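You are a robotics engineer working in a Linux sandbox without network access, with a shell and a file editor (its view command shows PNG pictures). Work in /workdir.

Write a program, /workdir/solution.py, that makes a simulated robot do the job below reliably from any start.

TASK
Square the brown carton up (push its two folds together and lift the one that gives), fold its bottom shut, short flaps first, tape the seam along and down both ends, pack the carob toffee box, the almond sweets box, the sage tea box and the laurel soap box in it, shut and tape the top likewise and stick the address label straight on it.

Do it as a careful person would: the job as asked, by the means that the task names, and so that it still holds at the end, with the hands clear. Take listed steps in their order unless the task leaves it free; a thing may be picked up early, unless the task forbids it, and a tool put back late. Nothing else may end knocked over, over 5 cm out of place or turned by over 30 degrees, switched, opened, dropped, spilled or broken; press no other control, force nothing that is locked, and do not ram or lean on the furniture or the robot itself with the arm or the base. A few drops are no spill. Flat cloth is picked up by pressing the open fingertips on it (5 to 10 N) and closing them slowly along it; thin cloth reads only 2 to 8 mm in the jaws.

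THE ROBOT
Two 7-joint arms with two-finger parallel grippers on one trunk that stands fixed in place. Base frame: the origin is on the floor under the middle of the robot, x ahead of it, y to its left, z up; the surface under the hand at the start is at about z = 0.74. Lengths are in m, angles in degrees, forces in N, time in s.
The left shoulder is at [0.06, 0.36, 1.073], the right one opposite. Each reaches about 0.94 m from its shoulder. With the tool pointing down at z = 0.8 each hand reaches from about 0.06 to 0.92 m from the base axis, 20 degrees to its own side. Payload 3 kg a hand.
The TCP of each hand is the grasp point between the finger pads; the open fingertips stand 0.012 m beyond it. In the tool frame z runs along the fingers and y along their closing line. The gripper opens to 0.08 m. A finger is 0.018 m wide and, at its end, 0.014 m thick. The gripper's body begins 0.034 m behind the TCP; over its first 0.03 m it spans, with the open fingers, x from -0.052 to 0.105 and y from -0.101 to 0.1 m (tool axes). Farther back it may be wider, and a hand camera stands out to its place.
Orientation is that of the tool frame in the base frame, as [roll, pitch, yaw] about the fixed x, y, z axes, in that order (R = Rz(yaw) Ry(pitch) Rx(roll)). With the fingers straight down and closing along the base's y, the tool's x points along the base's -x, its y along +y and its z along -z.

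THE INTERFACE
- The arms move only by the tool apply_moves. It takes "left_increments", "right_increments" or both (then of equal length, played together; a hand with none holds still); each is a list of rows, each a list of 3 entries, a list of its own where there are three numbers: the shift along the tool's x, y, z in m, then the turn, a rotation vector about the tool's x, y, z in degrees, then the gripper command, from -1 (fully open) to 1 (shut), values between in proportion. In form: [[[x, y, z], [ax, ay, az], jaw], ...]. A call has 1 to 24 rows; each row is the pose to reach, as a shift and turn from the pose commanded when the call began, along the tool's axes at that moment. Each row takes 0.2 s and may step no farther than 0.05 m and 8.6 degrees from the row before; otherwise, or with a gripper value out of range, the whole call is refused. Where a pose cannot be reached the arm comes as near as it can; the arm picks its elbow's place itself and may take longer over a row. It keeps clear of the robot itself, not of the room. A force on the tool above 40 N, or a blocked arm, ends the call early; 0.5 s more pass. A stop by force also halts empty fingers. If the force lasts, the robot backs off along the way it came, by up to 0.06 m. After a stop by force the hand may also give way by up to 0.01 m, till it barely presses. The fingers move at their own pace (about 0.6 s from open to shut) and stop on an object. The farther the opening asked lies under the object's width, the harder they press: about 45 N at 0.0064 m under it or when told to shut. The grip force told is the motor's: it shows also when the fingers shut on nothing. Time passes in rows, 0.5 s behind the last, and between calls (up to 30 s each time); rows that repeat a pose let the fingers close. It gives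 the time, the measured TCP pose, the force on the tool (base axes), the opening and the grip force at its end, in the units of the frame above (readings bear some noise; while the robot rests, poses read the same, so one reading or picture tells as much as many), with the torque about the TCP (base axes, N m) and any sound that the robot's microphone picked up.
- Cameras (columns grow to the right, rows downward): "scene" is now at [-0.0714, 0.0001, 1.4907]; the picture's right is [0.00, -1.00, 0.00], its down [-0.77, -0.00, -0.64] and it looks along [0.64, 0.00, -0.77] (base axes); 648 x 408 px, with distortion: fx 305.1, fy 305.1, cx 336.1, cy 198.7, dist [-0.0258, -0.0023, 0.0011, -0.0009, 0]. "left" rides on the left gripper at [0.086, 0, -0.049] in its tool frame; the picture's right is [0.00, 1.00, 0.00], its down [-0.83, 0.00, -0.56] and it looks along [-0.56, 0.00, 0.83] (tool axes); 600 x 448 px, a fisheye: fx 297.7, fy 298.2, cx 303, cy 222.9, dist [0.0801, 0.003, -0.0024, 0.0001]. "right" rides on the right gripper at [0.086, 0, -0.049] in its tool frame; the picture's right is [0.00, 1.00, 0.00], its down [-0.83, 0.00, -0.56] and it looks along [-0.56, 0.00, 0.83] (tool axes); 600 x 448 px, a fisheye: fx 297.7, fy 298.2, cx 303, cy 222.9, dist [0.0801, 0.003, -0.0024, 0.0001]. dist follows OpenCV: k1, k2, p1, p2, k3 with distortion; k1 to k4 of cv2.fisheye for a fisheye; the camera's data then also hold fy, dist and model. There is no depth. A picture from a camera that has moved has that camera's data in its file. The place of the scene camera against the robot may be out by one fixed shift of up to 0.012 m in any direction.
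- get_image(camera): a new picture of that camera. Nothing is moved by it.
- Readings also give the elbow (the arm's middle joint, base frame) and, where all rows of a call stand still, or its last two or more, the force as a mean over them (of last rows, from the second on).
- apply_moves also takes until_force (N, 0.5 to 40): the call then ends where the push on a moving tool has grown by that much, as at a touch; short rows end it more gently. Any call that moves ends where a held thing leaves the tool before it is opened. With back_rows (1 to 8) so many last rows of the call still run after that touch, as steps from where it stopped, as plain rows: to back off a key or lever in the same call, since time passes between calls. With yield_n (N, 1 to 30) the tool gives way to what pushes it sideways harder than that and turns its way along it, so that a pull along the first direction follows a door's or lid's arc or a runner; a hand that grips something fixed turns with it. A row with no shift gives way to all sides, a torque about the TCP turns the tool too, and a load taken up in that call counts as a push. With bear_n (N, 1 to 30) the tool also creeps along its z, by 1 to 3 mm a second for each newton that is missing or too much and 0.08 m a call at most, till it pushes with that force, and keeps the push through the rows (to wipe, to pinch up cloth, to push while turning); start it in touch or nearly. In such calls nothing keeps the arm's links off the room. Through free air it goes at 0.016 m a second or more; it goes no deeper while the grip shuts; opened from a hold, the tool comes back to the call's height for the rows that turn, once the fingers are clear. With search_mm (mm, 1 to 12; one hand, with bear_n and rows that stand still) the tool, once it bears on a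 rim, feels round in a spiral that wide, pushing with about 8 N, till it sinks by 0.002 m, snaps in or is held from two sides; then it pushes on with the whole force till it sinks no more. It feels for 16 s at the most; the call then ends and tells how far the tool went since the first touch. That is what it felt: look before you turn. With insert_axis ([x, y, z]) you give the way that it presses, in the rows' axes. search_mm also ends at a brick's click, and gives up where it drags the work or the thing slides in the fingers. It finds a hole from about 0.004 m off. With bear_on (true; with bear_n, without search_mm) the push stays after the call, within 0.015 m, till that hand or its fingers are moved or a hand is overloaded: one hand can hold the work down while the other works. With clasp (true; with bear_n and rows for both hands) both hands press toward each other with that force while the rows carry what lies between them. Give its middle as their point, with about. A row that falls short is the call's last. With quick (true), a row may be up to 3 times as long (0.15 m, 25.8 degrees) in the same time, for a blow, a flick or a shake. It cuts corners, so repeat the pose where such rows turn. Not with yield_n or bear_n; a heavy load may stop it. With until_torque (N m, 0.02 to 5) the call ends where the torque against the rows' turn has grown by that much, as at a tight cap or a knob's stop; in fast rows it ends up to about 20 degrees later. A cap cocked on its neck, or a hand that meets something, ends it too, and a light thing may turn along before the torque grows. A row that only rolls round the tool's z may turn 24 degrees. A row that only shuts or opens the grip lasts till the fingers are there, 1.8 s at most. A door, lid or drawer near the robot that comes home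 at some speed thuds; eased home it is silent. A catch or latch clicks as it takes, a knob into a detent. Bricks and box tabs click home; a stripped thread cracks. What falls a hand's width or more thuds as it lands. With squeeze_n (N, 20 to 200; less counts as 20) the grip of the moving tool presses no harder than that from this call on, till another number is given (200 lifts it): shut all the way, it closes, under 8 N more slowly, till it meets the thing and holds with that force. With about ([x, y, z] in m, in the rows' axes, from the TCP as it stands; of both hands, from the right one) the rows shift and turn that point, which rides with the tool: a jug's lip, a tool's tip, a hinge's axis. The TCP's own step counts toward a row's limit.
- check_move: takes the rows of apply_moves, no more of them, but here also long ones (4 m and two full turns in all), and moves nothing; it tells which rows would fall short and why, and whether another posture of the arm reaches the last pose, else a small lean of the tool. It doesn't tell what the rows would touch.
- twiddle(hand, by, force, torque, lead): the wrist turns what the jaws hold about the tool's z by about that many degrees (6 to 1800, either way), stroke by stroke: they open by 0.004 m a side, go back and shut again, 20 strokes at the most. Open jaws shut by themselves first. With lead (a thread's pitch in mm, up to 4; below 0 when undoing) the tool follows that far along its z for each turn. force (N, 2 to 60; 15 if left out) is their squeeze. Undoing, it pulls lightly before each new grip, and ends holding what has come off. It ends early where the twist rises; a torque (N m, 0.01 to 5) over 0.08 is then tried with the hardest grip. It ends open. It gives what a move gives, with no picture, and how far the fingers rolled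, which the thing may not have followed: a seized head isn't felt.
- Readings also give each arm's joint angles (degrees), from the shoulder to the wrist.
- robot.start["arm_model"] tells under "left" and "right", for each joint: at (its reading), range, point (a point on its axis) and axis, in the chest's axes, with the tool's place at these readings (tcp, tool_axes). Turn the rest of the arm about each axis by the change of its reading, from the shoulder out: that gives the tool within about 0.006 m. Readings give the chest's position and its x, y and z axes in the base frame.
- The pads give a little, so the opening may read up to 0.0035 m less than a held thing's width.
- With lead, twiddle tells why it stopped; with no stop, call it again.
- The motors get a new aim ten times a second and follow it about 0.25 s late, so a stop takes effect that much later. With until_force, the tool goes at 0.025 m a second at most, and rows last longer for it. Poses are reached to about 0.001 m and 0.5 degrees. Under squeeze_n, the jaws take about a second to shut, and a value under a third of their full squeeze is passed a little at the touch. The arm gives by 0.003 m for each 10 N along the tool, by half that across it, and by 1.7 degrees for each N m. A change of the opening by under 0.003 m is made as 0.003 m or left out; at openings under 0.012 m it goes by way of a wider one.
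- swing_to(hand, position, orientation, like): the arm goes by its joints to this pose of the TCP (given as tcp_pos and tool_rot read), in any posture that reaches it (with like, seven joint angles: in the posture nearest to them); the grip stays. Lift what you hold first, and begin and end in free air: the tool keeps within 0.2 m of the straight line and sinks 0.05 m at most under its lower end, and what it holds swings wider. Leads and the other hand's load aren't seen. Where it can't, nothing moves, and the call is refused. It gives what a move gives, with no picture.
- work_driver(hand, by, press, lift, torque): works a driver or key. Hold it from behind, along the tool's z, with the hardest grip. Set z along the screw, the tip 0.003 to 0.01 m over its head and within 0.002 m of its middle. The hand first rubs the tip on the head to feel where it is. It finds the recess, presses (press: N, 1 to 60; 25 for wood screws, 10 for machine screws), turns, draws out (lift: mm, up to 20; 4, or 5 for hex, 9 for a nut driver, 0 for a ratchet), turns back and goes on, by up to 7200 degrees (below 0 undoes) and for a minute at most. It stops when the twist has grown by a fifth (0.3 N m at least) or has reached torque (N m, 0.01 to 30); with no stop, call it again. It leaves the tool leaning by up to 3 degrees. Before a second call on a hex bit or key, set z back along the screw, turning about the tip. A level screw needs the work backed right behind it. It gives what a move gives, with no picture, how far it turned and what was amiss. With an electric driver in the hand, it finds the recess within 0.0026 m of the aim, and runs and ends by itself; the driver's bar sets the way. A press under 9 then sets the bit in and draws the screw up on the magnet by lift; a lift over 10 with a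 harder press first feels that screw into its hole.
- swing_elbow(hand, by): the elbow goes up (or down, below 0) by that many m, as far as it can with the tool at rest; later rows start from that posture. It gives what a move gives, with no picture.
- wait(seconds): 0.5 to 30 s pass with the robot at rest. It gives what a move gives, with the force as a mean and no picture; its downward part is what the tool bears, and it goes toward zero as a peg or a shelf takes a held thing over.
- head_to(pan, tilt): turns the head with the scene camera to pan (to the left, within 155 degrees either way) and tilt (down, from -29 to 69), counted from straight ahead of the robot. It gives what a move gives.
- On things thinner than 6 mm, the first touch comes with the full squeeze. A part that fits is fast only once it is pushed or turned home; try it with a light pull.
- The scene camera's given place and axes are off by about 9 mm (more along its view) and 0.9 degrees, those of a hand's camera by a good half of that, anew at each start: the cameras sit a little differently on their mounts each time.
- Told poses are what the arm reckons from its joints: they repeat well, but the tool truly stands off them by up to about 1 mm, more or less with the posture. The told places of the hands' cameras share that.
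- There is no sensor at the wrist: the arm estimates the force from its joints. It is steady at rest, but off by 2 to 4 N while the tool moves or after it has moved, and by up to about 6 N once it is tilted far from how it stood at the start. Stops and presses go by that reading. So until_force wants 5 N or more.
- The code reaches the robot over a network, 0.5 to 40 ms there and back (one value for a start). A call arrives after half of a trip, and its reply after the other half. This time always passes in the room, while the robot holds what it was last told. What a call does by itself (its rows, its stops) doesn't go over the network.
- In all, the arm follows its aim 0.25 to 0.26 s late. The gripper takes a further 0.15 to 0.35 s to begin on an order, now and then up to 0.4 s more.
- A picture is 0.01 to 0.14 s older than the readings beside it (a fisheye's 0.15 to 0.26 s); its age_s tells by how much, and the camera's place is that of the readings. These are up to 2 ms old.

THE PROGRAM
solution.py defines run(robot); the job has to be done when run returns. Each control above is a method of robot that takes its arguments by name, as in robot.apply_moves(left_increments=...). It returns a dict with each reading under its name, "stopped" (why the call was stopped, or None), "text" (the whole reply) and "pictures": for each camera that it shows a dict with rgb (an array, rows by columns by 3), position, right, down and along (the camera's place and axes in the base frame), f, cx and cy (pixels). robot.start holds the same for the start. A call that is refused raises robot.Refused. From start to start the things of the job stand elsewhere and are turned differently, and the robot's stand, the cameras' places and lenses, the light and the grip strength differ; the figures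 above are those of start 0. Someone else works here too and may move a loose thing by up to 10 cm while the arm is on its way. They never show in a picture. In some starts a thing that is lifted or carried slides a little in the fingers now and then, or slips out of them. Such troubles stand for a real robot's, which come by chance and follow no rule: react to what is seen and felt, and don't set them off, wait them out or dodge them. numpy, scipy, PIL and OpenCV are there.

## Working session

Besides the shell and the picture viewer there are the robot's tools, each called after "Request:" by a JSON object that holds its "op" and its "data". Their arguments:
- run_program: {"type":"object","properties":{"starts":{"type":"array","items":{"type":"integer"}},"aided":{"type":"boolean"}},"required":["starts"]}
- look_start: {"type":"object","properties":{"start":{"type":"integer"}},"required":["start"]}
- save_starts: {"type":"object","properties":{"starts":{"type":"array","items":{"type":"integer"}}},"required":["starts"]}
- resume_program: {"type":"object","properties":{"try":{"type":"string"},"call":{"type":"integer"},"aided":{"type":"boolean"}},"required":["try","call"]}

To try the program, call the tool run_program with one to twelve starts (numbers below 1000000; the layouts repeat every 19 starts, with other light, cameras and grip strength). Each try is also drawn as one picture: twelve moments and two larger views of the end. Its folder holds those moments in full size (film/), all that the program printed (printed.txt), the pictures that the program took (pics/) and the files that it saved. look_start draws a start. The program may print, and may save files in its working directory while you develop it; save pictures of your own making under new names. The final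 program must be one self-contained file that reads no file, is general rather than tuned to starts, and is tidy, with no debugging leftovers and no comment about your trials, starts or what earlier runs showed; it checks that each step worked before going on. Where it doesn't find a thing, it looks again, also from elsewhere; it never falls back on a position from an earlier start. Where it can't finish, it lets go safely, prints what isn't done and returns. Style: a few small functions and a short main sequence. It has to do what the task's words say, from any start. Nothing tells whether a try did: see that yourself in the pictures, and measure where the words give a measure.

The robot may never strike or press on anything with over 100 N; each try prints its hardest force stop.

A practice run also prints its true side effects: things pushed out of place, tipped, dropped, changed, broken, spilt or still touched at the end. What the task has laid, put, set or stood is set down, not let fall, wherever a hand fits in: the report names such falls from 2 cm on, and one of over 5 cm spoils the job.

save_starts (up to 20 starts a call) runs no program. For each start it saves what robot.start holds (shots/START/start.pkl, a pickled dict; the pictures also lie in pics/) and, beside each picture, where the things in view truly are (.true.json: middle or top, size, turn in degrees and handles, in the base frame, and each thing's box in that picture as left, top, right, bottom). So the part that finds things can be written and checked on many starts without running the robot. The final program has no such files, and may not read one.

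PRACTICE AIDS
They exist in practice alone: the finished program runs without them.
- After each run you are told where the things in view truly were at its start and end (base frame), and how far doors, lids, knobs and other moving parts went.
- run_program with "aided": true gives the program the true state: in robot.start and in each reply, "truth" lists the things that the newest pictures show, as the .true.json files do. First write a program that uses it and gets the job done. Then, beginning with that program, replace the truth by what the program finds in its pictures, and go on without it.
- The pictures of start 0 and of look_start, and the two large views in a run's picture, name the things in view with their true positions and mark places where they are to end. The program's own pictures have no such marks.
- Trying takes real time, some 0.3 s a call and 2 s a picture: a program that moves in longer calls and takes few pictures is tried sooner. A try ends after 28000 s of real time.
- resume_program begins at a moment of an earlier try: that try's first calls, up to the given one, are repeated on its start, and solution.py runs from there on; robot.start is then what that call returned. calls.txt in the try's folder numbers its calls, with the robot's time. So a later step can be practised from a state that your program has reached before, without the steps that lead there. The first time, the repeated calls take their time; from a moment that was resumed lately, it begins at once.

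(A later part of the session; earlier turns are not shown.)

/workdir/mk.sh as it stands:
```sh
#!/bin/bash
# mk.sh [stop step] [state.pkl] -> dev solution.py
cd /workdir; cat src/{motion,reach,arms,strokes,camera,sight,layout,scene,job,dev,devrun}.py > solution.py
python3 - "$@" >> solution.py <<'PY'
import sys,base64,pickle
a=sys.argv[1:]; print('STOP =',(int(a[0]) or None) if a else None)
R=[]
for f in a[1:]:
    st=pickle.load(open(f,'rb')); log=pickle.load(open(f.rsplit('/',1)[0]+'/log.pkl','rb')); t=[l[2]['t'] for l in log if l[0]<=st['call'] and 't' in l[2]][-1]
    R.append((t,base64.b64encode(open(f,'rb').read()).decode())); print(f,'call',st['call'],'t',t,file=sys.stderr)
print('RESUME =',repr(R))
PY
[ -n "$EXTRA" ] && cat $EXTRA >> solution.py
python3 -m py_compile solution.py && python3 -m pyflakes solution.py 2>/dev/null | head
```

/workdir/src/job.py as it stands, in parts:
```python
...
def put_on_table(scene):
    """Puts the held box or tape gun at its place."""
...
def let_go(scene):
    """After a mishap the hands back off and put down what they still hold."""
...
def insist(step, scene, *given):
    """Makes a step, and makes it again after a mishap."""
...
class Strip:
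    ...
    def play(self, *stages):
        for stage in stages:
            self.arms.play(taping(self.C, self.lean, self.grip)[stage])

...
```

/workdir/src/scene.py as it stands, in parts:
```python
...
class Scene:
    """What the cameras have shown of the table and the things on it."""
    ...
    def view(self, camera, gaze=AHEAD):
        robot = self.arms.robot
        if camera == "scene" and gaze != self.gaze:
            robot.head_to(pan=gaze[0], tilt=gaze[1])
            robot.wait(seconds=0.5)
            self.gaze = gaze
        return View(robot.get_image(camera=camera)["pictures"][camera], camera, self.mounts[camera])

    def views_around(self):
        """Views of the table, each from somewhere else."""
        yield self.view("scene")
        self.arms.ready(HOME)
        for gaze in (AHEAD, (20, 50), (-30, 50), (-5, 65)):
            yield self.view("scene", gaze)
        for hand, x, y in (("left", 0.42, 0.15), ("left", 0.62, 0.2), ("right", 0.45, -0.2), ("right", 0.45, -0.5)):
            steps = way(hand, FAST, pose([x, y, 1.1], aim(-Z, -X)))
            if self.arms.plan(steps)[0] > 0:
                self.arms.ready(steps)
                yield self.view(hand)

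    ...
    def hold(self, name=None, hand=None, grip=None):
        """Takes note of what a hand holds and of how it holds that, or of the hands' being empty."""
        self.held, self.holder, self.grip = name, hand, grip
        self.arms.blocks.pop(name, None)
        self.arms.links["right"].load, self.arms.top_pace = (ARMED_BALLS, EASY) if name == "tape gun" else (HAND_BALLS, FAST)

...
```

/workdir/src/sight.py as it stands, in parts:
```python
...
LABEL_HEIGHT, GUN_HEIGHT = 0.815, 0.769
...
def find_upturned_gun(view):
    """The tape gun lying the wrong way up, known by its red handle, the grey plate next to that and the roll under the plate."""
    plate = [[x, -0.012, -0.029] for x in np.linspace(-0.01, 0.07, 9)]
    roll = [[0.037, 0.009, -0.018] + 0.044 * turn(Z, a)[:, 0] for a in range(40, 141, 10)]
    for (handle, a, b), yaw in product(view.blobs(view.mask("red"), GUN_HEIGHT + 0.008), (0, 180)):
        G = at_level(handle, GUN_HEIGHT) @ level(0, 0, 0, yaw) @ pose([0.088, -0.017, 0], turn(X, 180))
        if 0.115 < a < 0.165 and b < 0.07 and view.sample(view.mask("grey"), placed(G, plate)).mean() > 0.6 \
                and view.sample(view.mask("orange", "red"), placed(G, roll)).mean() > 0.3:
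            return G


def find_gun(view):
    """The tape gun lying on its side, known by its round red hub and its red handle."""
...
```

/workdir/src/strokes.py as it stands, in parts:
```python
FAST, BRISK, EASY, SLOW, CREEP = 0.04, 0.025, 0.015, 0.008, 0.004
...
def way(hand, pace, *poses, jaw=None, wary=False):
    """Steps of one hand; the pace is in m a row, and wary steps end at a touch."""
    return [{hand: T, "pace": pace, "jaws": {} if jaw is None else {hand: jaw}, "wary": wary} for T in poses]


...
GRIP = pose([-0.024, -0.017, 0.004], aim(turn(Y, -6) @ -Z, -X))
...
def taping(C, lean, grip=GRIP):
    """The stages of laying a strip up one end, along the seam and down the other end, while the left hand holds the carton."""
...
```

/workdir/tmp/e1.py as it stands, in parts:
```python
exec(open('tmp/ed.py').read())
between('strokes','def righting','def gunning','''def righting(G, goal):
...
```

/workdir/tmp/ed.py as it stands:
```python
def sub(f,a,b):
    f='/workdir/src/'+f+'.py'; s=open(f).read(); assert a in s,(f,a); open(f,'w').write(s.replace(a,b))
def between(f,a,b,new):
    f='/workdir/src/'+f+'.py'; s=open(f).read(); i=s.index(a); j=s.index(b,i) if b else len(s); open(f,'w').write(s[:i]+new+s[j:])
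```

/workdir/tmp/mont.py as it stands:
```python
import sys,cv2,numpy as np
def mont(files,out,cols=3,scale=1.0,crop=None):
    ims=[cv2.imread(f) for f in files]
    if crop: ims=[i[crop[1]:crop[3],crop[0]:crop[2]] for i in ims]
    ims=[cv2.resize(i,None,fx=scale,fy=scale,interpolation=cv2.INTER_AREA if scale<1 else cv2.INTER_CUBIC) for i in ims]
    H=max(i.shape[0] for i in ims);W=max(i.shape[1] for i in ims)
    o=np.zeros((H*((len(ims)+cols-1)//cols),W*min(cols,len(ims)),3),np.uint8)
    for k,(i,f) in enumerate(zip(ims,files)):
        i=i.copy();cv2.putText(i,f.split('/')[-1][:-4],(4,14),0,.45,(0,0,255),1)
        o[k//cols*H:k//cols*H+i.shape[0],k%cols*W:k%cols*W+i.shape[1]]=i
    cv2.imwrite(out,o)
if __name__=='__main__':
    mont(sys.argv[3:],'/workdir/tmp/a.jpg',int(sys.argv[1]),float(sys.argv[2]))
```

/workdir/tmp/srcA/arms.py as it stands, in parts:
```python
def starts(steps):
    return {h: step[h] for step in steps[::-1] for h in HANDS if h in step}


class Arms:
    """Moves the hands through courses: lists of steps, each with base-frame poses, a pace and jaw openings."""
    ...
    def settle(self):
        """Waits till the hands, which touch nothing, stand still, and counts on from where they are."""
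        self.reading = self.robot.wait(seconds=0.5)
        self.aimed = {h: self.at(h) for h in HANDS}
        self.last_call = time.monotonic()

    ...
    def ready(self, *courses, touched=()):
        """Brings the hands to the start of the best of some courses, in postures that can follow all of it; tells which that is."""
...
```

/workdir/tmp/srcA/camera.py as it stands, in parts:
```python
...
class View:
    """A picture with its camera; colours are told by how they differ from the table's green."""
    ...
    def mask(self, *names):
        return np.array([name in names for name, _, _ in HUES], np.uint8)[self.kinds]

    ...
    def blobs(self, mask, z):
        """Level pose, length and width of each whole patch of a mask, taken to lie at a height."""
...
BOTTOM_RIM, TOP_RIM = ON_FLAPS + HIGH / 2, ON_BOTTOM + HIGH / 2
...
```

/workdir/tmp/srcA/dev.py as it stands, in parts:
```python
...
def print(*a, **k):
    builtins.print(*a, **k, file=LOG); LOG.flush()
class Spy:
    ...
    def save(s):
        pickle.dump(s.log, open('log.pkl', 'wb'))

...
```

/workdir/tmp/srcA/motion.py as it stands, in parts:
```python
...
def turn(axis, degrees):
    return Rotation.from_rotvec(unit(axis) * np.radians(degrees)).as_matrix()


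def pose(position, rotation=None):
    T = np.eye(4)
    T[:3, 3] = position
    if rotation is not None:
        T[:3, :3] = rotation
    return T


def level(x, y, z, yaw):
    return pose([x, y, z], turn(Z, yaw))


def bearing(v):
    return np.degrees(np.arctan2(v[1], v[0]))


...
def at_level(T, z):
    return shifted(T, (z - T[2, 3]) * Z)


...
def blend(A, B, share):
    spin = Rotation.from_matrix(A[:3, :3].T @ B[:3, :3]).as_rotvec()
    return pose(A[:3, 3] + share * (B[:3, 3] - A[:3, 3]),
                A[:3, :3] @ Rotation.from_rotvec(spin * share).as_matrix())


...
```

```bash
cd /workdir && P=runs/103_start90/pics; ls $P | grep png | sed -n 60,110p | tr '\n' ' '; python3 tmp/mont.py 2 1 $P/536_scene.png $P/551_right.png $P/548_right.png $P/530_scene.png; grep -n "def upturned" -B3 -A42 src/strokes.py; grep -n "^GRIP" -B2 -A22 src/strokes.py
```

```text
266_scene.png 274_left.png 275_right.png 276_scene.png 282_left.png 283_right.png 284_scene.png 288_left.png 289_right.png 290_scene.png 294_left.png 295_right.png 296_scene.png 301_left.png 302_right.png 303_scene.png 309_left.png 310_right.png 311_scene.png 317_left.png 318_right.png 319_scene.png 325_left.png 326_right.png 327_scene.png 335_left.png 336_right.png 337_scene.png 341_right.png 347_right.png 350_right.png 361_scene.png 365_scene.png 368_scene.png 371_scene.png 374_scene.png 377_left.png 380_left.png 383_right.png 386_right.png 394_scene.png 398_scene.png 401_scene.png 404_scene.png 407_scene.png 410_left.png 413_left.png 416_right.png 419_right.png 427_scene.png 431_scene.png 211-            + way("right", CREEP, braced, jaw=0) + lifting("right", braced, 0.97))
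212-
213-
214:def upturned(G):
215-    return G[2, 2] < 0
216-
217-
218-def on_nose(G, rise):
219-    """The tape gun with its handle raised from where it lies."""
220-    return G @ turned(np.eye(4), [0.15, 0, -0.029], Y, rise)
221-
222-
223-def righting(G, goal):
224-    """The right hand lifts the upturned tape gun by the end of its handle, which swivels between the fingers,
225-    turns it round, stands it on its nose and lays it down the right way up."""
226-    def grip(swivel, along=-0.13):
227-        return pose([along, -0.017, 0], turn(Y, -swivel) @ aim(-Z, X))
228-
229-    taken, leaned = hovering(G @ grip(180, -0.121), -0.006), on_nose(goal, 65) @ grip(120)
230-    up, hanging = at_level(taken, 1.07), at_level(shifted(leaned, 0.06 * goal[:3, 0]), 1.07)
231-    yaw = (bearing(goal[:, 0]) - bearing(G[:, 0]) + 90) % 360 - 270
232-    across = [pose(blend(up, hanging, share)[:3, 3], turn(Z, share * yaw) @ up[:3, :3]) for share in (0.33, 0.67, 1)]
233-    down = [on_nose(goal, rise) @ grip(swivel) for rise, swivel in ((57, 108), (45, 90), (30, 70), (15, 50), (1, 30))]
234-    return (way("right", FAST, shifted(taken, 0.04 * G[:3, 0] + 0.22 * Z), jaw=0.06) + grasping("right", taken, 0.06) + way("right", SLOW, up)
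235-            + way("right", EASY, *across, hanging, hovering(hanging, -0.03)) + way("right", 0.006, leaned, *down) + releasing("right", down[-1], 0.06, 0.95))
236-
237-
238-def gunning(C, grip, pace, *places):
239-    """Steps with the gun's roller at places (along the seam, above it, forward lean of the handle)."""
240-    spins = [turn(Y, lean) @ np.column_stack([-Z, -X, Y]) for _, _, lean in places]
241-    return way("right", pace, *(C @ pose([s, 0, h] - R @ ROLLER, R) @ grip for (s, h, _), R in zip(places, spins)))
242-
243-
244-def taping(C, lean, grip=GRIP):
245-    """The stages of laying a strip up one end, along the seam and down the other end, while the left hand holds the carton."""
246-    def left(pace, s, *places):
247-        return way("left", pace, *(leaning(C, [s, n, h], turn(Z, 30) @ -X, 18, FINGER) for n, h in places), jaw=0.08)
248-
249-    roll = partial(gunning, C, grip)
250-    return dict(
251-        near=left(EASY, 0.065, (-0.008, 0.12), (-0.008, 0.02)) + left(0.005, 0.065, (-0.004, -0.006))
252-        + roll(EASY, (-0.145, 0.1, 0), (-0.145, -0.01, 0), (-0.14, -0.044, 0)),
253-        before=roll(CREEP, (-0.13, -0.044, 0)),
254-        up=roll(0.003, (-0.11, -0.024, 0)),
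255-        rim=roll(0.006, (-0.11, -0.008, 0)),
256-        onto=roll(0.006, (-0.11, 0.019, 0), (-0.103, 0.022, 0), (-0.092, 0.021, 0)),
199-
200-ROLLER = np.array([0.142, -0.049, 0])
201:GRIP = pose([-0.024, -0.017, 0.004], aim(turn(Y, -6) @ -Z, -X))
202-GUN_BALLS = np.array([[x, -0.017, 0, 0.022] for x in (-0.135, -0.09)]
203-                     + [[x, y, 0, 0.031] for x, y in ((0.01, 0.009), (0.064, 0.009), (0.037, 0.036), (0.037, -0.018), (0.095, -0.02), (0.128, -0.036))])
204-ARMED_BALLS = np.vstack([HAND_BALLS, moved(GUN_BALLS, np.linalg.inv(GRIP))])
205-
206-
207-def taking_gun(G):
208-    """The right hand looks at the tape gun from above, then takes its handle with a fingertip up against the roll, which braces the grip."""
209-    above, behind, braced = (G @ pose(shift) @ GRIP for shift in ([0.06, 0, 0.17], -0.011 * X, 0.004 * X))
210-    return (way("right", FAST, above, jaw=0.06) + grasping("right", behind, 0.06)[:3] + way("right", 0.002, braced, jaw=0.03)
211-            + way("right", CREEP, braced, jaw=0) + lifting("right", braced, 0.97))
212-
213-
214-def upturned(G):
215-    return G[2, 2] < 0
216-
217-
218-def on_nose(G, rise):
219-    """The tape gun with its handle raised from where it lies."""
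220-    return G @ turned(np.eye(4), [0.15, 0, -0.029], Y, rise)
221-
222-
223-def righting(G, goal):
```

View /workdir/tmp/a.jpg

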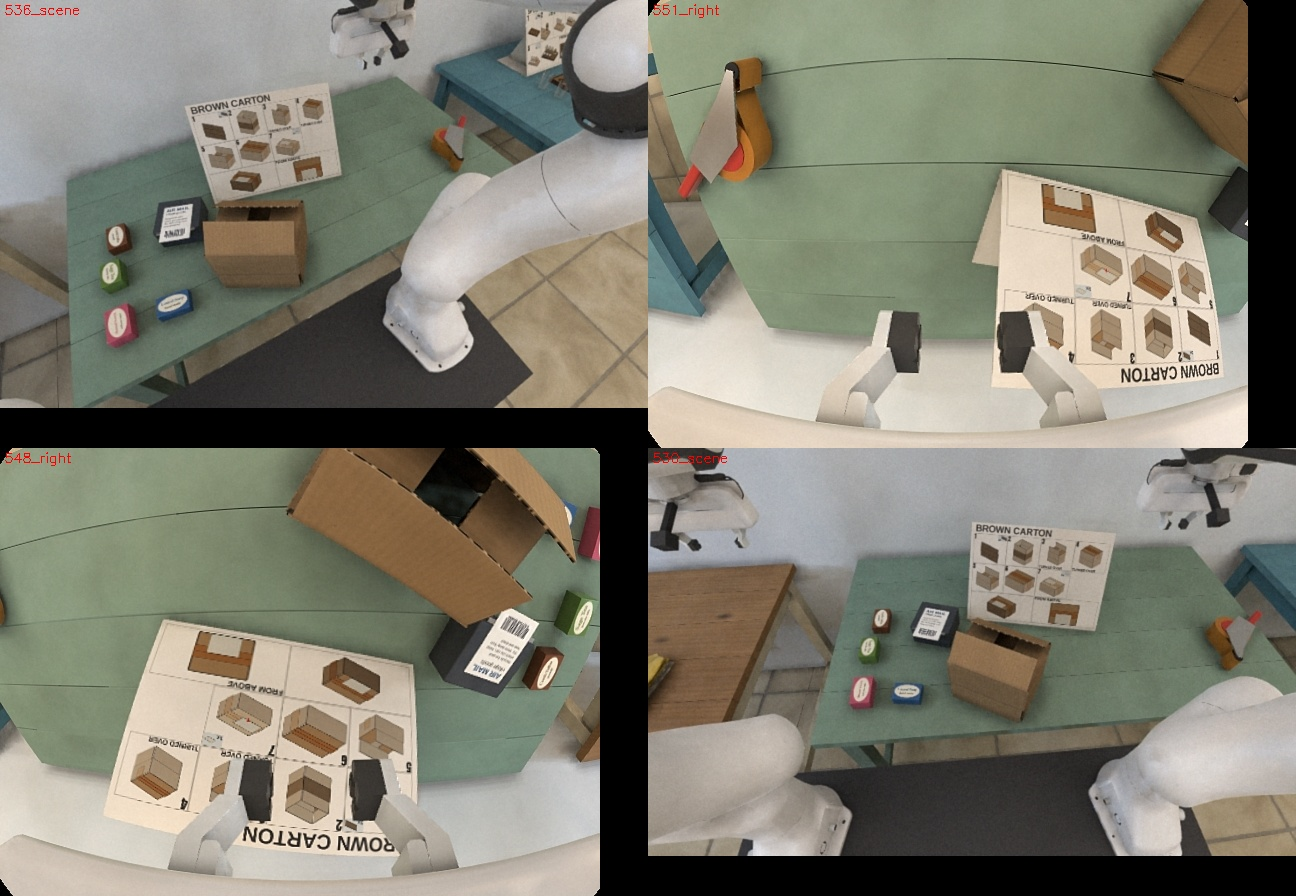

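```bash
cd /workdir && export OMP_NUM_THREADS=1 && sed -n 305,332p runs/103_start90/calls.txt | tr '\n' ';'; cat > tmp/g8.py <<'E'
import sys,json,glob
from PIL import Image
for _p in 'motion reach arms strokes camera sight layout'.split(): exec(compile(open(f'/workdir/src/{_p}.py').read(),_p+'.py','exec'))
np.set_printoptions(precision=3,suppress=True,linewidth=180)
def fp(T): return None if T is None else '(%.3f,%.3f,%.0f%s)'%(*T[:2,3],bearing(T[:,0]),' up'*int(T[2,2]<0))
def V(f):
    d=json.load(open(f[:-4]+'.json')); d['rgb']=np.array(Image.open(f).convert('RGB')); return View(d,f[:-4].split('_')[-1])
if __name__=='__main__':
  for f in sys.argv[1:]:
    v=V(f); print(f[-14:],v.pose[:3,3],fp(find_gun(v)),[(fp(T),round(a,3),round(b,3)) for T,a,b in v.blobs(v.mask('red'),GUN_HEIGHT+.008) if T[1,3]<-.3 and T[0,3]<1.1])
E
P=runs/103_start90/pics; python3 tmp/g8.py $P/{341_right,350_right,361_scene,371_scene,374_scene,386_right}.png;  python3 tmp/mont.py 2 1 $P/{347_right,350_right,361_scene,386_right}.png
```

```text
305 501.7 s apply_moves;306 502.8 s apply_moves;307 503.8 s wait;308 503.8 s get_image;309 505.2 s apply_moves;310 506.3 s apply_moves;311 509.0 s apply_moves;312 511.1 s apply_moves;313 512.0 s apply_moves;314 512.0 s get_image;315 513.5 s apply_moves;316 516.3 s apply_moves;317 516.3 s get_image;318 519.1 s apply_moves;319 521.6 s swing_to;320 523.5 s apply_moves;321 526.7 s apply_moves;322 527.8 s apply_moves;323 528.9 s apply_moves;324 529.9 s wait;325 534.6 s apply_moves;326 536.1 s apply_moves;327 536.1 s get_image;328 537.3 s apply_moves;329 540.2 s apply_moves;330 541.2 s wait;331 541.2 s get_image;332 542.6 s head_to;/341_right.png [ 0.412 -0.649  0.983] (0.474,-0.640,11) [('(0.518,-0.622,77)', np.float64(0.077), np.float64(0.076))]
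/350_right.png [ 0.364 -0.683  1.011] None []
/361_scene.png [-0.074 -0.008  1.488] None [('(0.504,-0.827,128)', np.float64(0.051), np.float64(0.019)), ('(0.527,-0.944,125)', np.float64(0.082), np.float64(0.022))]
/371_scene.png [-0.083 -0.046  1.491] None [('(0.535,-0.963,124)', np.float64(0.081), np.float64(0.024))]
/374_scene.png [-0.093 -0.006  1.47 ] None [('(0.496,-0.825,128)', np.float64(0.049), np.float64(0.02)), ('(0.519,-0.943,125)', np.float64(0.081), np.float64(0.023))]
/386_right.png [ 0.364 -0.499  1.149] None [('(0.534,-0.945,124)', np.float64(0.091), np.float64(0.028)), ('(0.502,-0.829,127)', np.float64(0.059), np.float64(0.024))]
```

View /workdir/tmp/a.jpg

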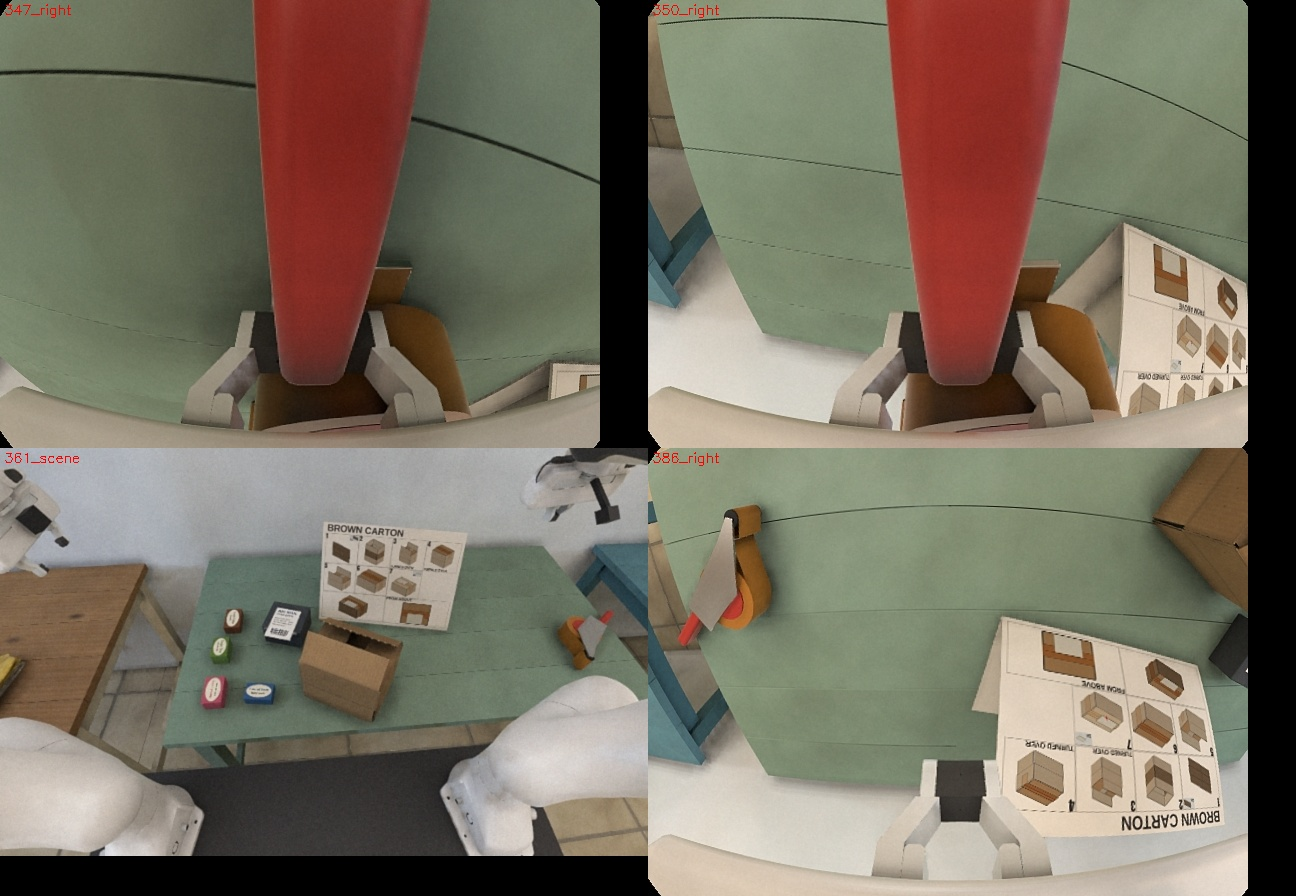

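```bash
cd /workdir && export OMP_NUM_THREADS=1 && cat > tmp/e.py <<'E'
exec(open('tmp/ed.py').read())
sub('sight','''known by its red handle, the grey plate next to that and the roll under the plate."""''','''known by the end of its red handle, the grey plate next to that and the roll under the plate."""''')
sub('sight','pose([0.088, -0.017, 0], turn(X, 180))','pose([0.149 - 0.433 * a, -0.017, 0], turn(X, 180))')
sub('sight','if 0.115 < a < 0.165 and b < 0.07 and','if max(0.06, 1.9 * b) < a < 0.165 and')
sub('scene','''("right", 0.45, -0.2), ("right", 0.45, -0.5)):''','''("right", 0.45, -0.2), ("right", 0.45, -0.5), ("right", 0.5, -0.75)):''')
E
python3 tmp/e.py; cat > tmp/g9.py <<'E'
exec(open('/workdir/tmp/g8.py').read().split("if __name__")[0])
for d,lo in (('103_start90',355),('097_start84',330),('100_start84',0)):
    fs=[f for f in sorted(glob.glob(f'runs/{d}/pics/*.png')) if int(f.split('/')[-1].split('_')[0])>lo and 'left' not in f][:16]
    print(d,[(f.split('/')[-1][:5],fp(find_gun(V(f)))) for f in fs])
n=0; bad=[]
for d in sorted(glob.glob('runs/103_start*'))+sorted(glob.glob('runs/097_start*')):
    if d[-2:] in ('90','84'): continue
    for f in sorted(glob.glob(d+'/pics/*.png')):
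        n+=1; G=find_upturned_gun(V(f))
        if G is not None: bad.append((f[5:],fp(G),fp(find_gun(V(f)))))
print(n,len(bad),bad[:20])
E
python3 tmp/g9.py
```

```text
103_start90 [('361_s', '(0.475,-0.841,125 up)'), ('365_s', '(0.475,-0.842,125 up)'), ('368_s', None), ('371_s', '(0.485,-0.858,124 up)'), ('374_s', '(0.467,-0.840,125 up)'), ('383_r', None), ('386_r', '(0.487,-0.845,124 up)'), ('394_s', '(0.476,-0.842,125 up)'), ('398_s', '(0.476,-0.842,125 up)'), ('401_s', None), ('404_s', '(0.484,-0.859,125 up)'), ('407_s', '(0.468,-0.841,125 up)'), ('416_r', None), ('419_r', '(0.486,-0.844,124 up)'), ('427_s', '(0.475,-0.842,125 up)'), ('431_s', '(0.478,-0.842,124 up)')]
097_start84 [('331_s', '(0.526,-0.516,-5)'), ('335_r', '(0.543,-0.536,-3)'), ('341_r', None), ('344_r', None), ('353_s', '(0.591,-0.633,32 up)'), ('357_s', '(0.590,-0.633,30 up)'), ('360_s', None), ('363_s', '(0.585,-0.628,31 up)'), ('366_s', '(0.584,-0.631,29 up)'), ('377_r', None), ('380_r', '(0.600,-0.647,31 up)'), ('389_s', '(0.580,-0.624,29 up)'), ('393_s', '(0.579,-0.622,29 up)'), ('396_s', None), ('399_s', '(0.574,-0.619,29 up)'), ('402_s', '(0.572,-0.621,28 up)')]
100_start84 [('376_s', '(0.589,-0.633,30 up)'), ('377_s', '(0.587,-0.630,31 up)'), ('382_r', '(0.608,-0.657,33 up)'), ('385_r', '(0.607,-0.657,33 up)'), ('392_s', None), ('394_s', None), ('396_s', None), ('398_s', None), ('400_s', None), ('402_s', None), ('404_s', None), ('406_s', None), ('408_s', None), ('410_s', None), ('412_s', None), ('414_s', None)]
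3503 17 [('103_start91/pics/177_left.png', '(0.066,-0.764,-113 up)', '(0.066,-0.764,-113 up)'), ('103_start92/pics/016_left.png', '(0.553,-0.363,102 up)', '(0.600,-0.477,19)'), ('103_start92/pics/094_left.png', '(0.134,-0.666,-115 up)', '(0.134,-0.666,-115 up)'), ('103_start92/pics/481_scene.png', '(0.617,-0.427,-38 up)', '(0.593,-0.498,-9)'), ('103_start93/pics/361_right.png', '(0.463,-0.669,61 up)', '(0.463,-0.669,61 up)'), ('103_start93/pics/366_right.png', '(0.468,-0.678,60 up)', '(0.468,-0.678,60 up)'), ('103_start93/pics/554_scene.png', '(0.550,-0.473,-45 up)', '(0.493,-0.583,12)'), ('103_start95/pics/140_right.png', '(0.212,-0.920,-116 up)', '(0.212,-0.920,-116 up)'), ('103_start96/pics/489_scene.png', '(0.627,-0.443,-38 up)', '(0.573,-0.551,-10)'), ('103_start97/pics/166_left.png', '(0.076,-0.732,-117 up)', '(0.439,-0.548,14)'), ('097_start75/pics/619_scene.png', '(1.141,0.004,-1 up)', '(1.141,0.004,-1 up)'), ('097_start76/pics/160_right.png', '(0.231,-0.920,-115 up)', '(0.231,-0.920,-115 up)'), ('097_start77/pics/506_scene.png', '(0.614,-0.461,-46 up)', '(0.570,-0.576,-9)'), ('097_start78/pics/158_left.png', '(0.035,-0.774,-111 up)', '(0.468,-0.577,75)'), ('097_start79/pics/159_left.png', '(0.050,-0.776,-114 up)', '(0.476,-0.569,86)'), ('097_start80/pics/131_left.png', '(0.082,-0.696,-112 up)', '(0.438,-0.484,18)'), ('097_start80/pics/598_left.png', '(0.471,-0.406,66 up)', '(0.455,-0.487,19)')]
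```

```bash
cd /workdir && for d in runs/087_* runs/085_start4[0-5]; do echo $d $(awk '/^STEP/{f=($3=="tape"||$3=="return_gun"||$3=="stow_gun"); if(f) printf "| %s ",$3} f&&/ready/{printf "%s ",$6} f&&/left the tool/{printf "SLIP%s ",$6}' $d/log.txt) | cut -c6-200; done; python3 -c "
from PIL import Image
a=Image.open('runs/103_start93/film.png'); a.crop((0,600,1280,1000)).save('tmp/a.png')"; P=runs/103_start93/pics; ls $P | grep png | awk -F_ '$1>325 && $1<420' | tr '\n' ' '; sed -n 300,360p runs/103_start93/calls.txt | awk '{printf "%s %s %s;",$1,$2,substr($4,1,3)}'
```

```text
087_start50 | tape l0r1 r2l0 | return_gun l0r0 | tape l0r1 r2l0 | stow_gun l0r0
087_start51 | tape l0r1 r2l0 l0r1 r0l0 SLIP0.813] SLIP(stopped SLIPin r0l0 l0r1 | return_gun r0l0 | tape l0r1 r2l0 | stow_gun r0l0
087_start52 | tape r0l0 l1r2 | return_gun r0l0 | tape r0l0 l2r2 | stow_gun r0l0
087_start53 | tape r0l0 r2l0 | return_gun l0r0 | tape r0l0 r2l0 | stow_gun l0r0
087_start54 | tape l0r1 r2l0 | return_gun l0r0
087_start55 | tape r0l0 r1l0 | return_gun r0l0 | tape r0l0 r0l0 l0r1 l0r0 r2l0 | stow_gun l0r0
087_start56 | tape r0l0 r2l0 | return_gun r0l0 | tape l0r1 r2l0 | stow_gun r0l0
087_start57 | tape l0r0 l0r0 r2l0 | return_gun r0l0 | tape l0r1 r2l0 | stow_gun r0l0
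087_start58 | tape l0r1 r2l0 | return_gun l0r0 | tape r0l0 l0r1 | stow_gun l0r0
087_start59 | tape r2l0 r1l0 | return_gun r0l0 | tape r0l0 r2l0 | stow_gun r0l0
087_start60 | tape r2l0 r1l0 | return_gun r0l0 | tape r0l0 r2l0 SLIP0.970] (stopped SLIP(stopped SLIPin r0l0 l0r1 | stow_gun r0l0
087_start61
085_start40 | tape r2l0 r1l0 | return_gun r0l0 | tape r0l0 r2l0 | return_gun r0l0
085_start41 | tape r0l0 r2l0 r2l0 r0l0 r1l0 r2l0 r0l0 r1l0 r2l0 r0l0 r1l0
085_start42 | tape r2l0 r1l0 | return_gun r0l0
085_start43 | tape r2l0 r1l0 | return_gun r0l0 | tape r2l0 r1l0 | return_gun r0l0
085_start44 | tape r0l0 r2l0 r1l0 r0l0 l0r0 l0r1 r0l0 l0r1 l0r1 r0l0 l0r1 | return_gun r0l0 | tape r0l0 r2l0 r0l0 r0l0 l0r0 r0l0 r0l0 l0r0 r0l0 l0r1 r0l0 l0r0
085_start45 | tape r0l0 r2l0 | return_gun r0l0 | tape l0r1 l0r0 | return_gun l0r0
327_right.png 336_scene.png 340_scene.png 343_scene.png 346_scene.png 349_scene.png 352_left.png 355_left.png 358_right.png 361_right.png 366_right.png 382_scene.png 385_right.png 391_right.png 394_right.png 403_right.png 404_left.png 405_scene.png 300 474.5 app;301 476.0 app;302 478.5 app;303 479.5 wai;304 484.4 app;305 486.4 app;306 486.4 get;307 487.5 app;308 489.4 app;309 490.4 wai;310 490.4 get;311 491.8 hea;312 492.8 wai;313 492.8 get;314 494.5 hea;315 495.5 wai;316 495.5 get;317 496.8 hea;318 497.8 wai;319 497.8 get;320 500.4 app;321 501.4 wai;322 501.4 get;323 503.3 app;324 504.3 wai;325 504.3 get;326 506.5 app;327 507.5 wai;328 507.5 get;329 510.0 app;330 511.0 wai;331 511.0 get;332 513.8 app;333 514.7 app;334 518.0 app;335 519.0 wai;336 519.0 get;337 520.7 app;338 521.8 app;339 524.5 app;340 526.8 app;341 532.1 app;342 535.6 app;343 539.7 app;344 540.8 app;345 542.3 app;346 543.3 wai;347 544.2 app;348 546.0 app;349 547.1 hea;350 548.1 wai;351 548.1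 get;352 551.2 app;353 552.2 wai;354 552.2 get;355 553.6 app;356 554.7 app;357 557.4 app;358 559.5 app;359 560.6 app;360 560.6 get;
```

```bash
cd /workdir && P=runs/103_start93/pics; sed -n 286,300p runs/103_start93/calls.txt | awk '{printf "%s %s %s;",$1,$2,substr($4,1,3)}'; echo; sed -n 300,322p runs/097_start84/calls.txt | awk '{printf "%s %s %s;",$1,$2,substr($4,1,3)}'; echo; grep -h -B4 "left the tool" runs/0[78]*/log.txt | grep -B4 " w2[0-9] \| w[0-9] .*right hand" | grep "^#" | grep -B3 "right hand" | sed 's/ b[a-z][0-9-].*stopped/ stopped/; s/ b[a-z][0-9-].*//' | cut -c1-100 | head -50; python3 tmp/mont.py 3 0.7 $P/{336_scene,361_right,382_scene}.png
```

```text
286 456.5 wai;287 456.5 get;288 456.6 get;289 456.6 get;290 461.3 app;291 462.3 wai;292 462.3 get;293 463.7 app;294 464.8 app;295 467.5 app;296 469.6 app;297 470.5 app;298 470.5 get;299 472.1 app;300 474.5 app;
300 464.9 get;301 464.9 get;302 471.1 app;303 472.0 app;304 473.0 wai;305 473.1 get;306 475.2 app;307 476.4 app;308 479.1 app;309 482.0 app;310 483.1 app;311 483.1 get;312 484.7 app;313 487.4 app;314 487.4 get;315 490.4 app;316 494.0 app;317 495.1 app;318 496.2 app;319 497.3 wai;320 503.0 app;321 504.2 app;322 504.2 get;
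#308 525s apply R[0.640 -0.091 1.175] F[-1.5 1.0 -2.7] w22
#309 526s wait L[0.419 -0.260 1.042] F[0.1 -1.1 2.2] w30 R[0.640 -0.091 1.175] F[-1.4 1.1 -2.9] w22
#310 532s apply R[0.566 -0.392 1.213] F[0.9 0.4 -4.4] w22
#311 534s apply R[0.536 -0.515 1.213] F[0.5 -1.0 0.5] w0 stopped in row 9 (right hand): the held thi
#549 911s apply L[0.357 -0.242 1.076] F[0.1 1.1 -2.4] w30
#550 912s apply R[0.514 -0.049 1.109] F[1.7 -2.4 -4.5] w22
#551 913s wait L[0.358 -0.242 1.076] F[-0.6 0.9 -2.4] w30 R[0.514 -0.049 1.109] F[1.7 -2.4 -4.4] w22
#552 918s apply R[0.477 -0.237 1.214] F[1.9 -1.2 -0.8] w0 stopped in row 20 (right hand): the held t
--
#250 848s apply R[0.487 -0.643 1.203] F[0.3 1.1 -4.3] w22
#251 852s apply R[0.494 -0.656 0.971] F[1.2 0.7 -4.9] w22
#252 853s wait L[0.514 -0.227 1.042] F[0.3 0.1 0.4] w70 R[0.494 -0.656 0.971] F[1.1 0.8 -5.2] w22
#253 855s apply R[0.495 -0.655 0.907] F[-0.4 0.6 0.7] w0 stopped in row 6 (right hand): the held thi
#81 578s apply R[0.504 -0.562 0.993] F[1.1 0.2 -3.9] w22
#82 579s apply R[0.527 -0.591 0.970] F[-0.5 0.2 -1.7] w22
#83 580s wait L[0.519 -0.177 1.042] F[-0.8 0.5 1.7] w70 R[0.526 -0.591 0.970] F[-0.3 0.1 -2.0] w22
#84 583s apply R[0.528 -0.591 0.836] F[-2.3 0.9 -0.7] w0 stopped in row 11 (right hand): the held th
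#533 910s apply R[0.410 0.171 1.002] F[0.9 -0.3 1.2] w30 ft-45.1 rb89.9 rt-0.0 rw87.5 heard: thud st
--
#602 1021s apply R[0.421 -0.542 0.773] F[-0.5 -1.2 -1.3] w30
#603 1022s apply R[0.421 -0.541 0.773] F[0.2 -1.8 -0.1] w22
#604 1024s apply R[0.420 -0.542 0.812] F[1.3 -0.4 -3.8] w22
#605 1026s apply R[0.421 -0.542 0.872] F[0.3 -0.2 1.9] w0 stopped in row 5 (right hand): the held th
#323 pic left
#324 pic scene
#325 544s apply R[0.395 -0.512 1.081] F[-0.7 1.3 -1.8] w0 stopped in row 12 (right hand): the held t
--
#267 414s apply R[0.482 -0.656 0.773] F[-0.6 1.2 2.3] w60
#268 416s apply R[0.497 -0.653 0.774] F[-2.4 -0.9 2.0] w30
#269 417s apply R[0.497 -0.653 0.774] F[-2.7 -0.6 1.0] w22
#270 419s apply R[0.497 -0.652 0.814] F[-2.1 0.1 1.1] w0 stopped in row 5 (right hand): the held thi
--
#446 696s apply R[0.617 -0.059 0.781] F[0.5 -0.9 -0.7] w46
#447 697s apply R[0.617 -0.059 0.821] F[-0.4 0.2 -1.6] w46
#448 699s apply R[0.617 -0.059 0.970] F[0.8 -0.3 -1.4] w46
#449 701s apply R[0.582 -0.080 0.970] F[0.7 -1.3 -1.1] w23 stopped in row 5 (right hand): the held t
#583 916s apply R[0.454 -0.533 0.969] F[-0.1 -0.6 -3.7] w22
#584 917s wait L[0.512 -0.139 0.968] F[1.6 0.1 2.1] w70 R[0.454 -0.533 0.970] F[-1.0 -0.3 -3.2] w22
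#585 920s apply R[0.454 -0.532 0.811] F[2.4 -1.8 1.5] w0 stopped in row 12 (right hand): the held th
#304 485s apply R[0.530 -0.560 0.773] F[-1.6 -1.5 1.5] w30
#305 486s apply R[0.531 -0.560 0.773] F[-0.2 -2.3 1.8] w22
#306 pic right
#307 488s apply R[0.530 -0.560 0.813] F[0.0 0.5 -0.1] w0 stopped in row 5 (right hand): the held thi
#620 960s apply L[0.498 -0.151 1.075] F[-1.0 -1.6 -0.8] w70
#621 961s apply R[0.320 -0.322 1.105] F[-1.4 -1.0 -2.1] w24
#622 962s wait L[0.498 -0.151 1.075] F[-1.2 -1.1 -0.6] w70 R[0.320 -0.322 1.105] F[-1.5 -1.0 -2.1] w
#623 967s apply R[0.423 -0.580 0.970] F[0.9 1.8 0.1] w0 stopped in row 21 (right hand): the held thi
```

View /workdir/tmp/a.jpg

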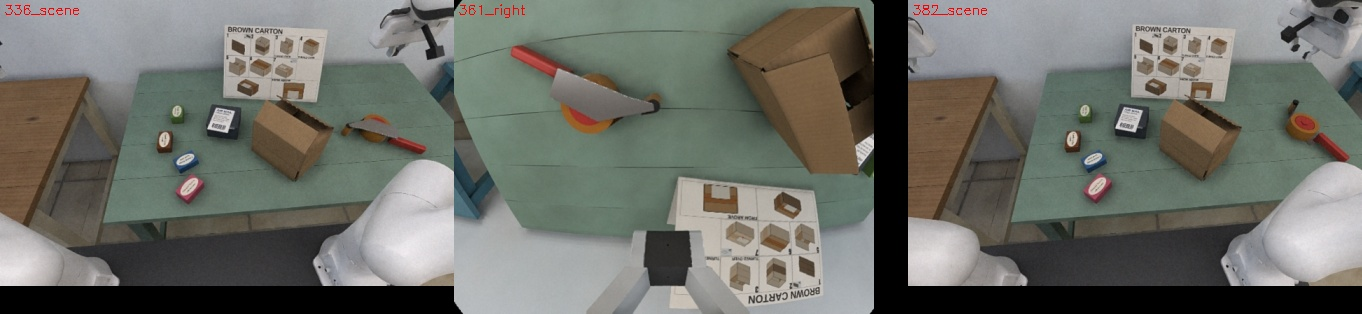

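```bash
cd /workdir && export OMP_NUM_THREADS=1 && cat > tmp/x7.py <<'E'
def run(robot):
    global SPY, ARMS
    SPY = spy = Spy(robot); spy.start = spy.first; ARMS = arms = Arms(spy); scene = Scene(arms); out = []
    rng = np.random.default_rng(int(1e4 * robot.start["right_tcp_pos"][0]))
    try:
        insist(look_around, scene)
        insist(take_gun, scene)
        for k in range(7):
            home = at_level(scene.homes["tape gun"] @ GRIP, 0.97)
            goal = starts(taping(level(.46, -.2, BOTTOM_RIM, -143), 60)["near"])["right"]
            share = rng.choice([0, rng.uniform(0, 1), 1])
            T = pose([home[0, 3] + 0.02 + 0.06 * share, min(home[1, 3], -.56), rng.uniform(.86, 1.0) if share == 0 else rng.uniform(1.05, 1.22)], blend(home, goal, share)[:3, :3])
            arms.ready(way("right", EASY, T))
            arms.play(way("right", EASY, T, jaw=0.08)); scene.hold(); arms.settle(); n = len(TROUBLES)
            scene.view("scene", (-35, 45)); t = spy.fresh.get("red tape gun")
            print("DROP", k, "pic", spy.n, "share %.1f z %.2f" % (share, T[2, 3]), t and (t["centre"], t["yaw"], t["tilt"]))
            out.append("%.1f/%.2f:%s" % (share, T[2, 3], t and (round(t["centre"][2], 3), t["tilt"])))
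            let_go(scene); insist(take_gun, scene); out[-1] += " ok%d" % (len(TROUBLES) - n)
        put_on_table(scene)
    except Exception: print(traceback.format_exc())
    builtins.print(*out, TROUBLES[-1:], sep="; ")
    spy.save()
E
EXTRA=tmp/x7.py ./mk.sh 0
```

```text
(no output)
```

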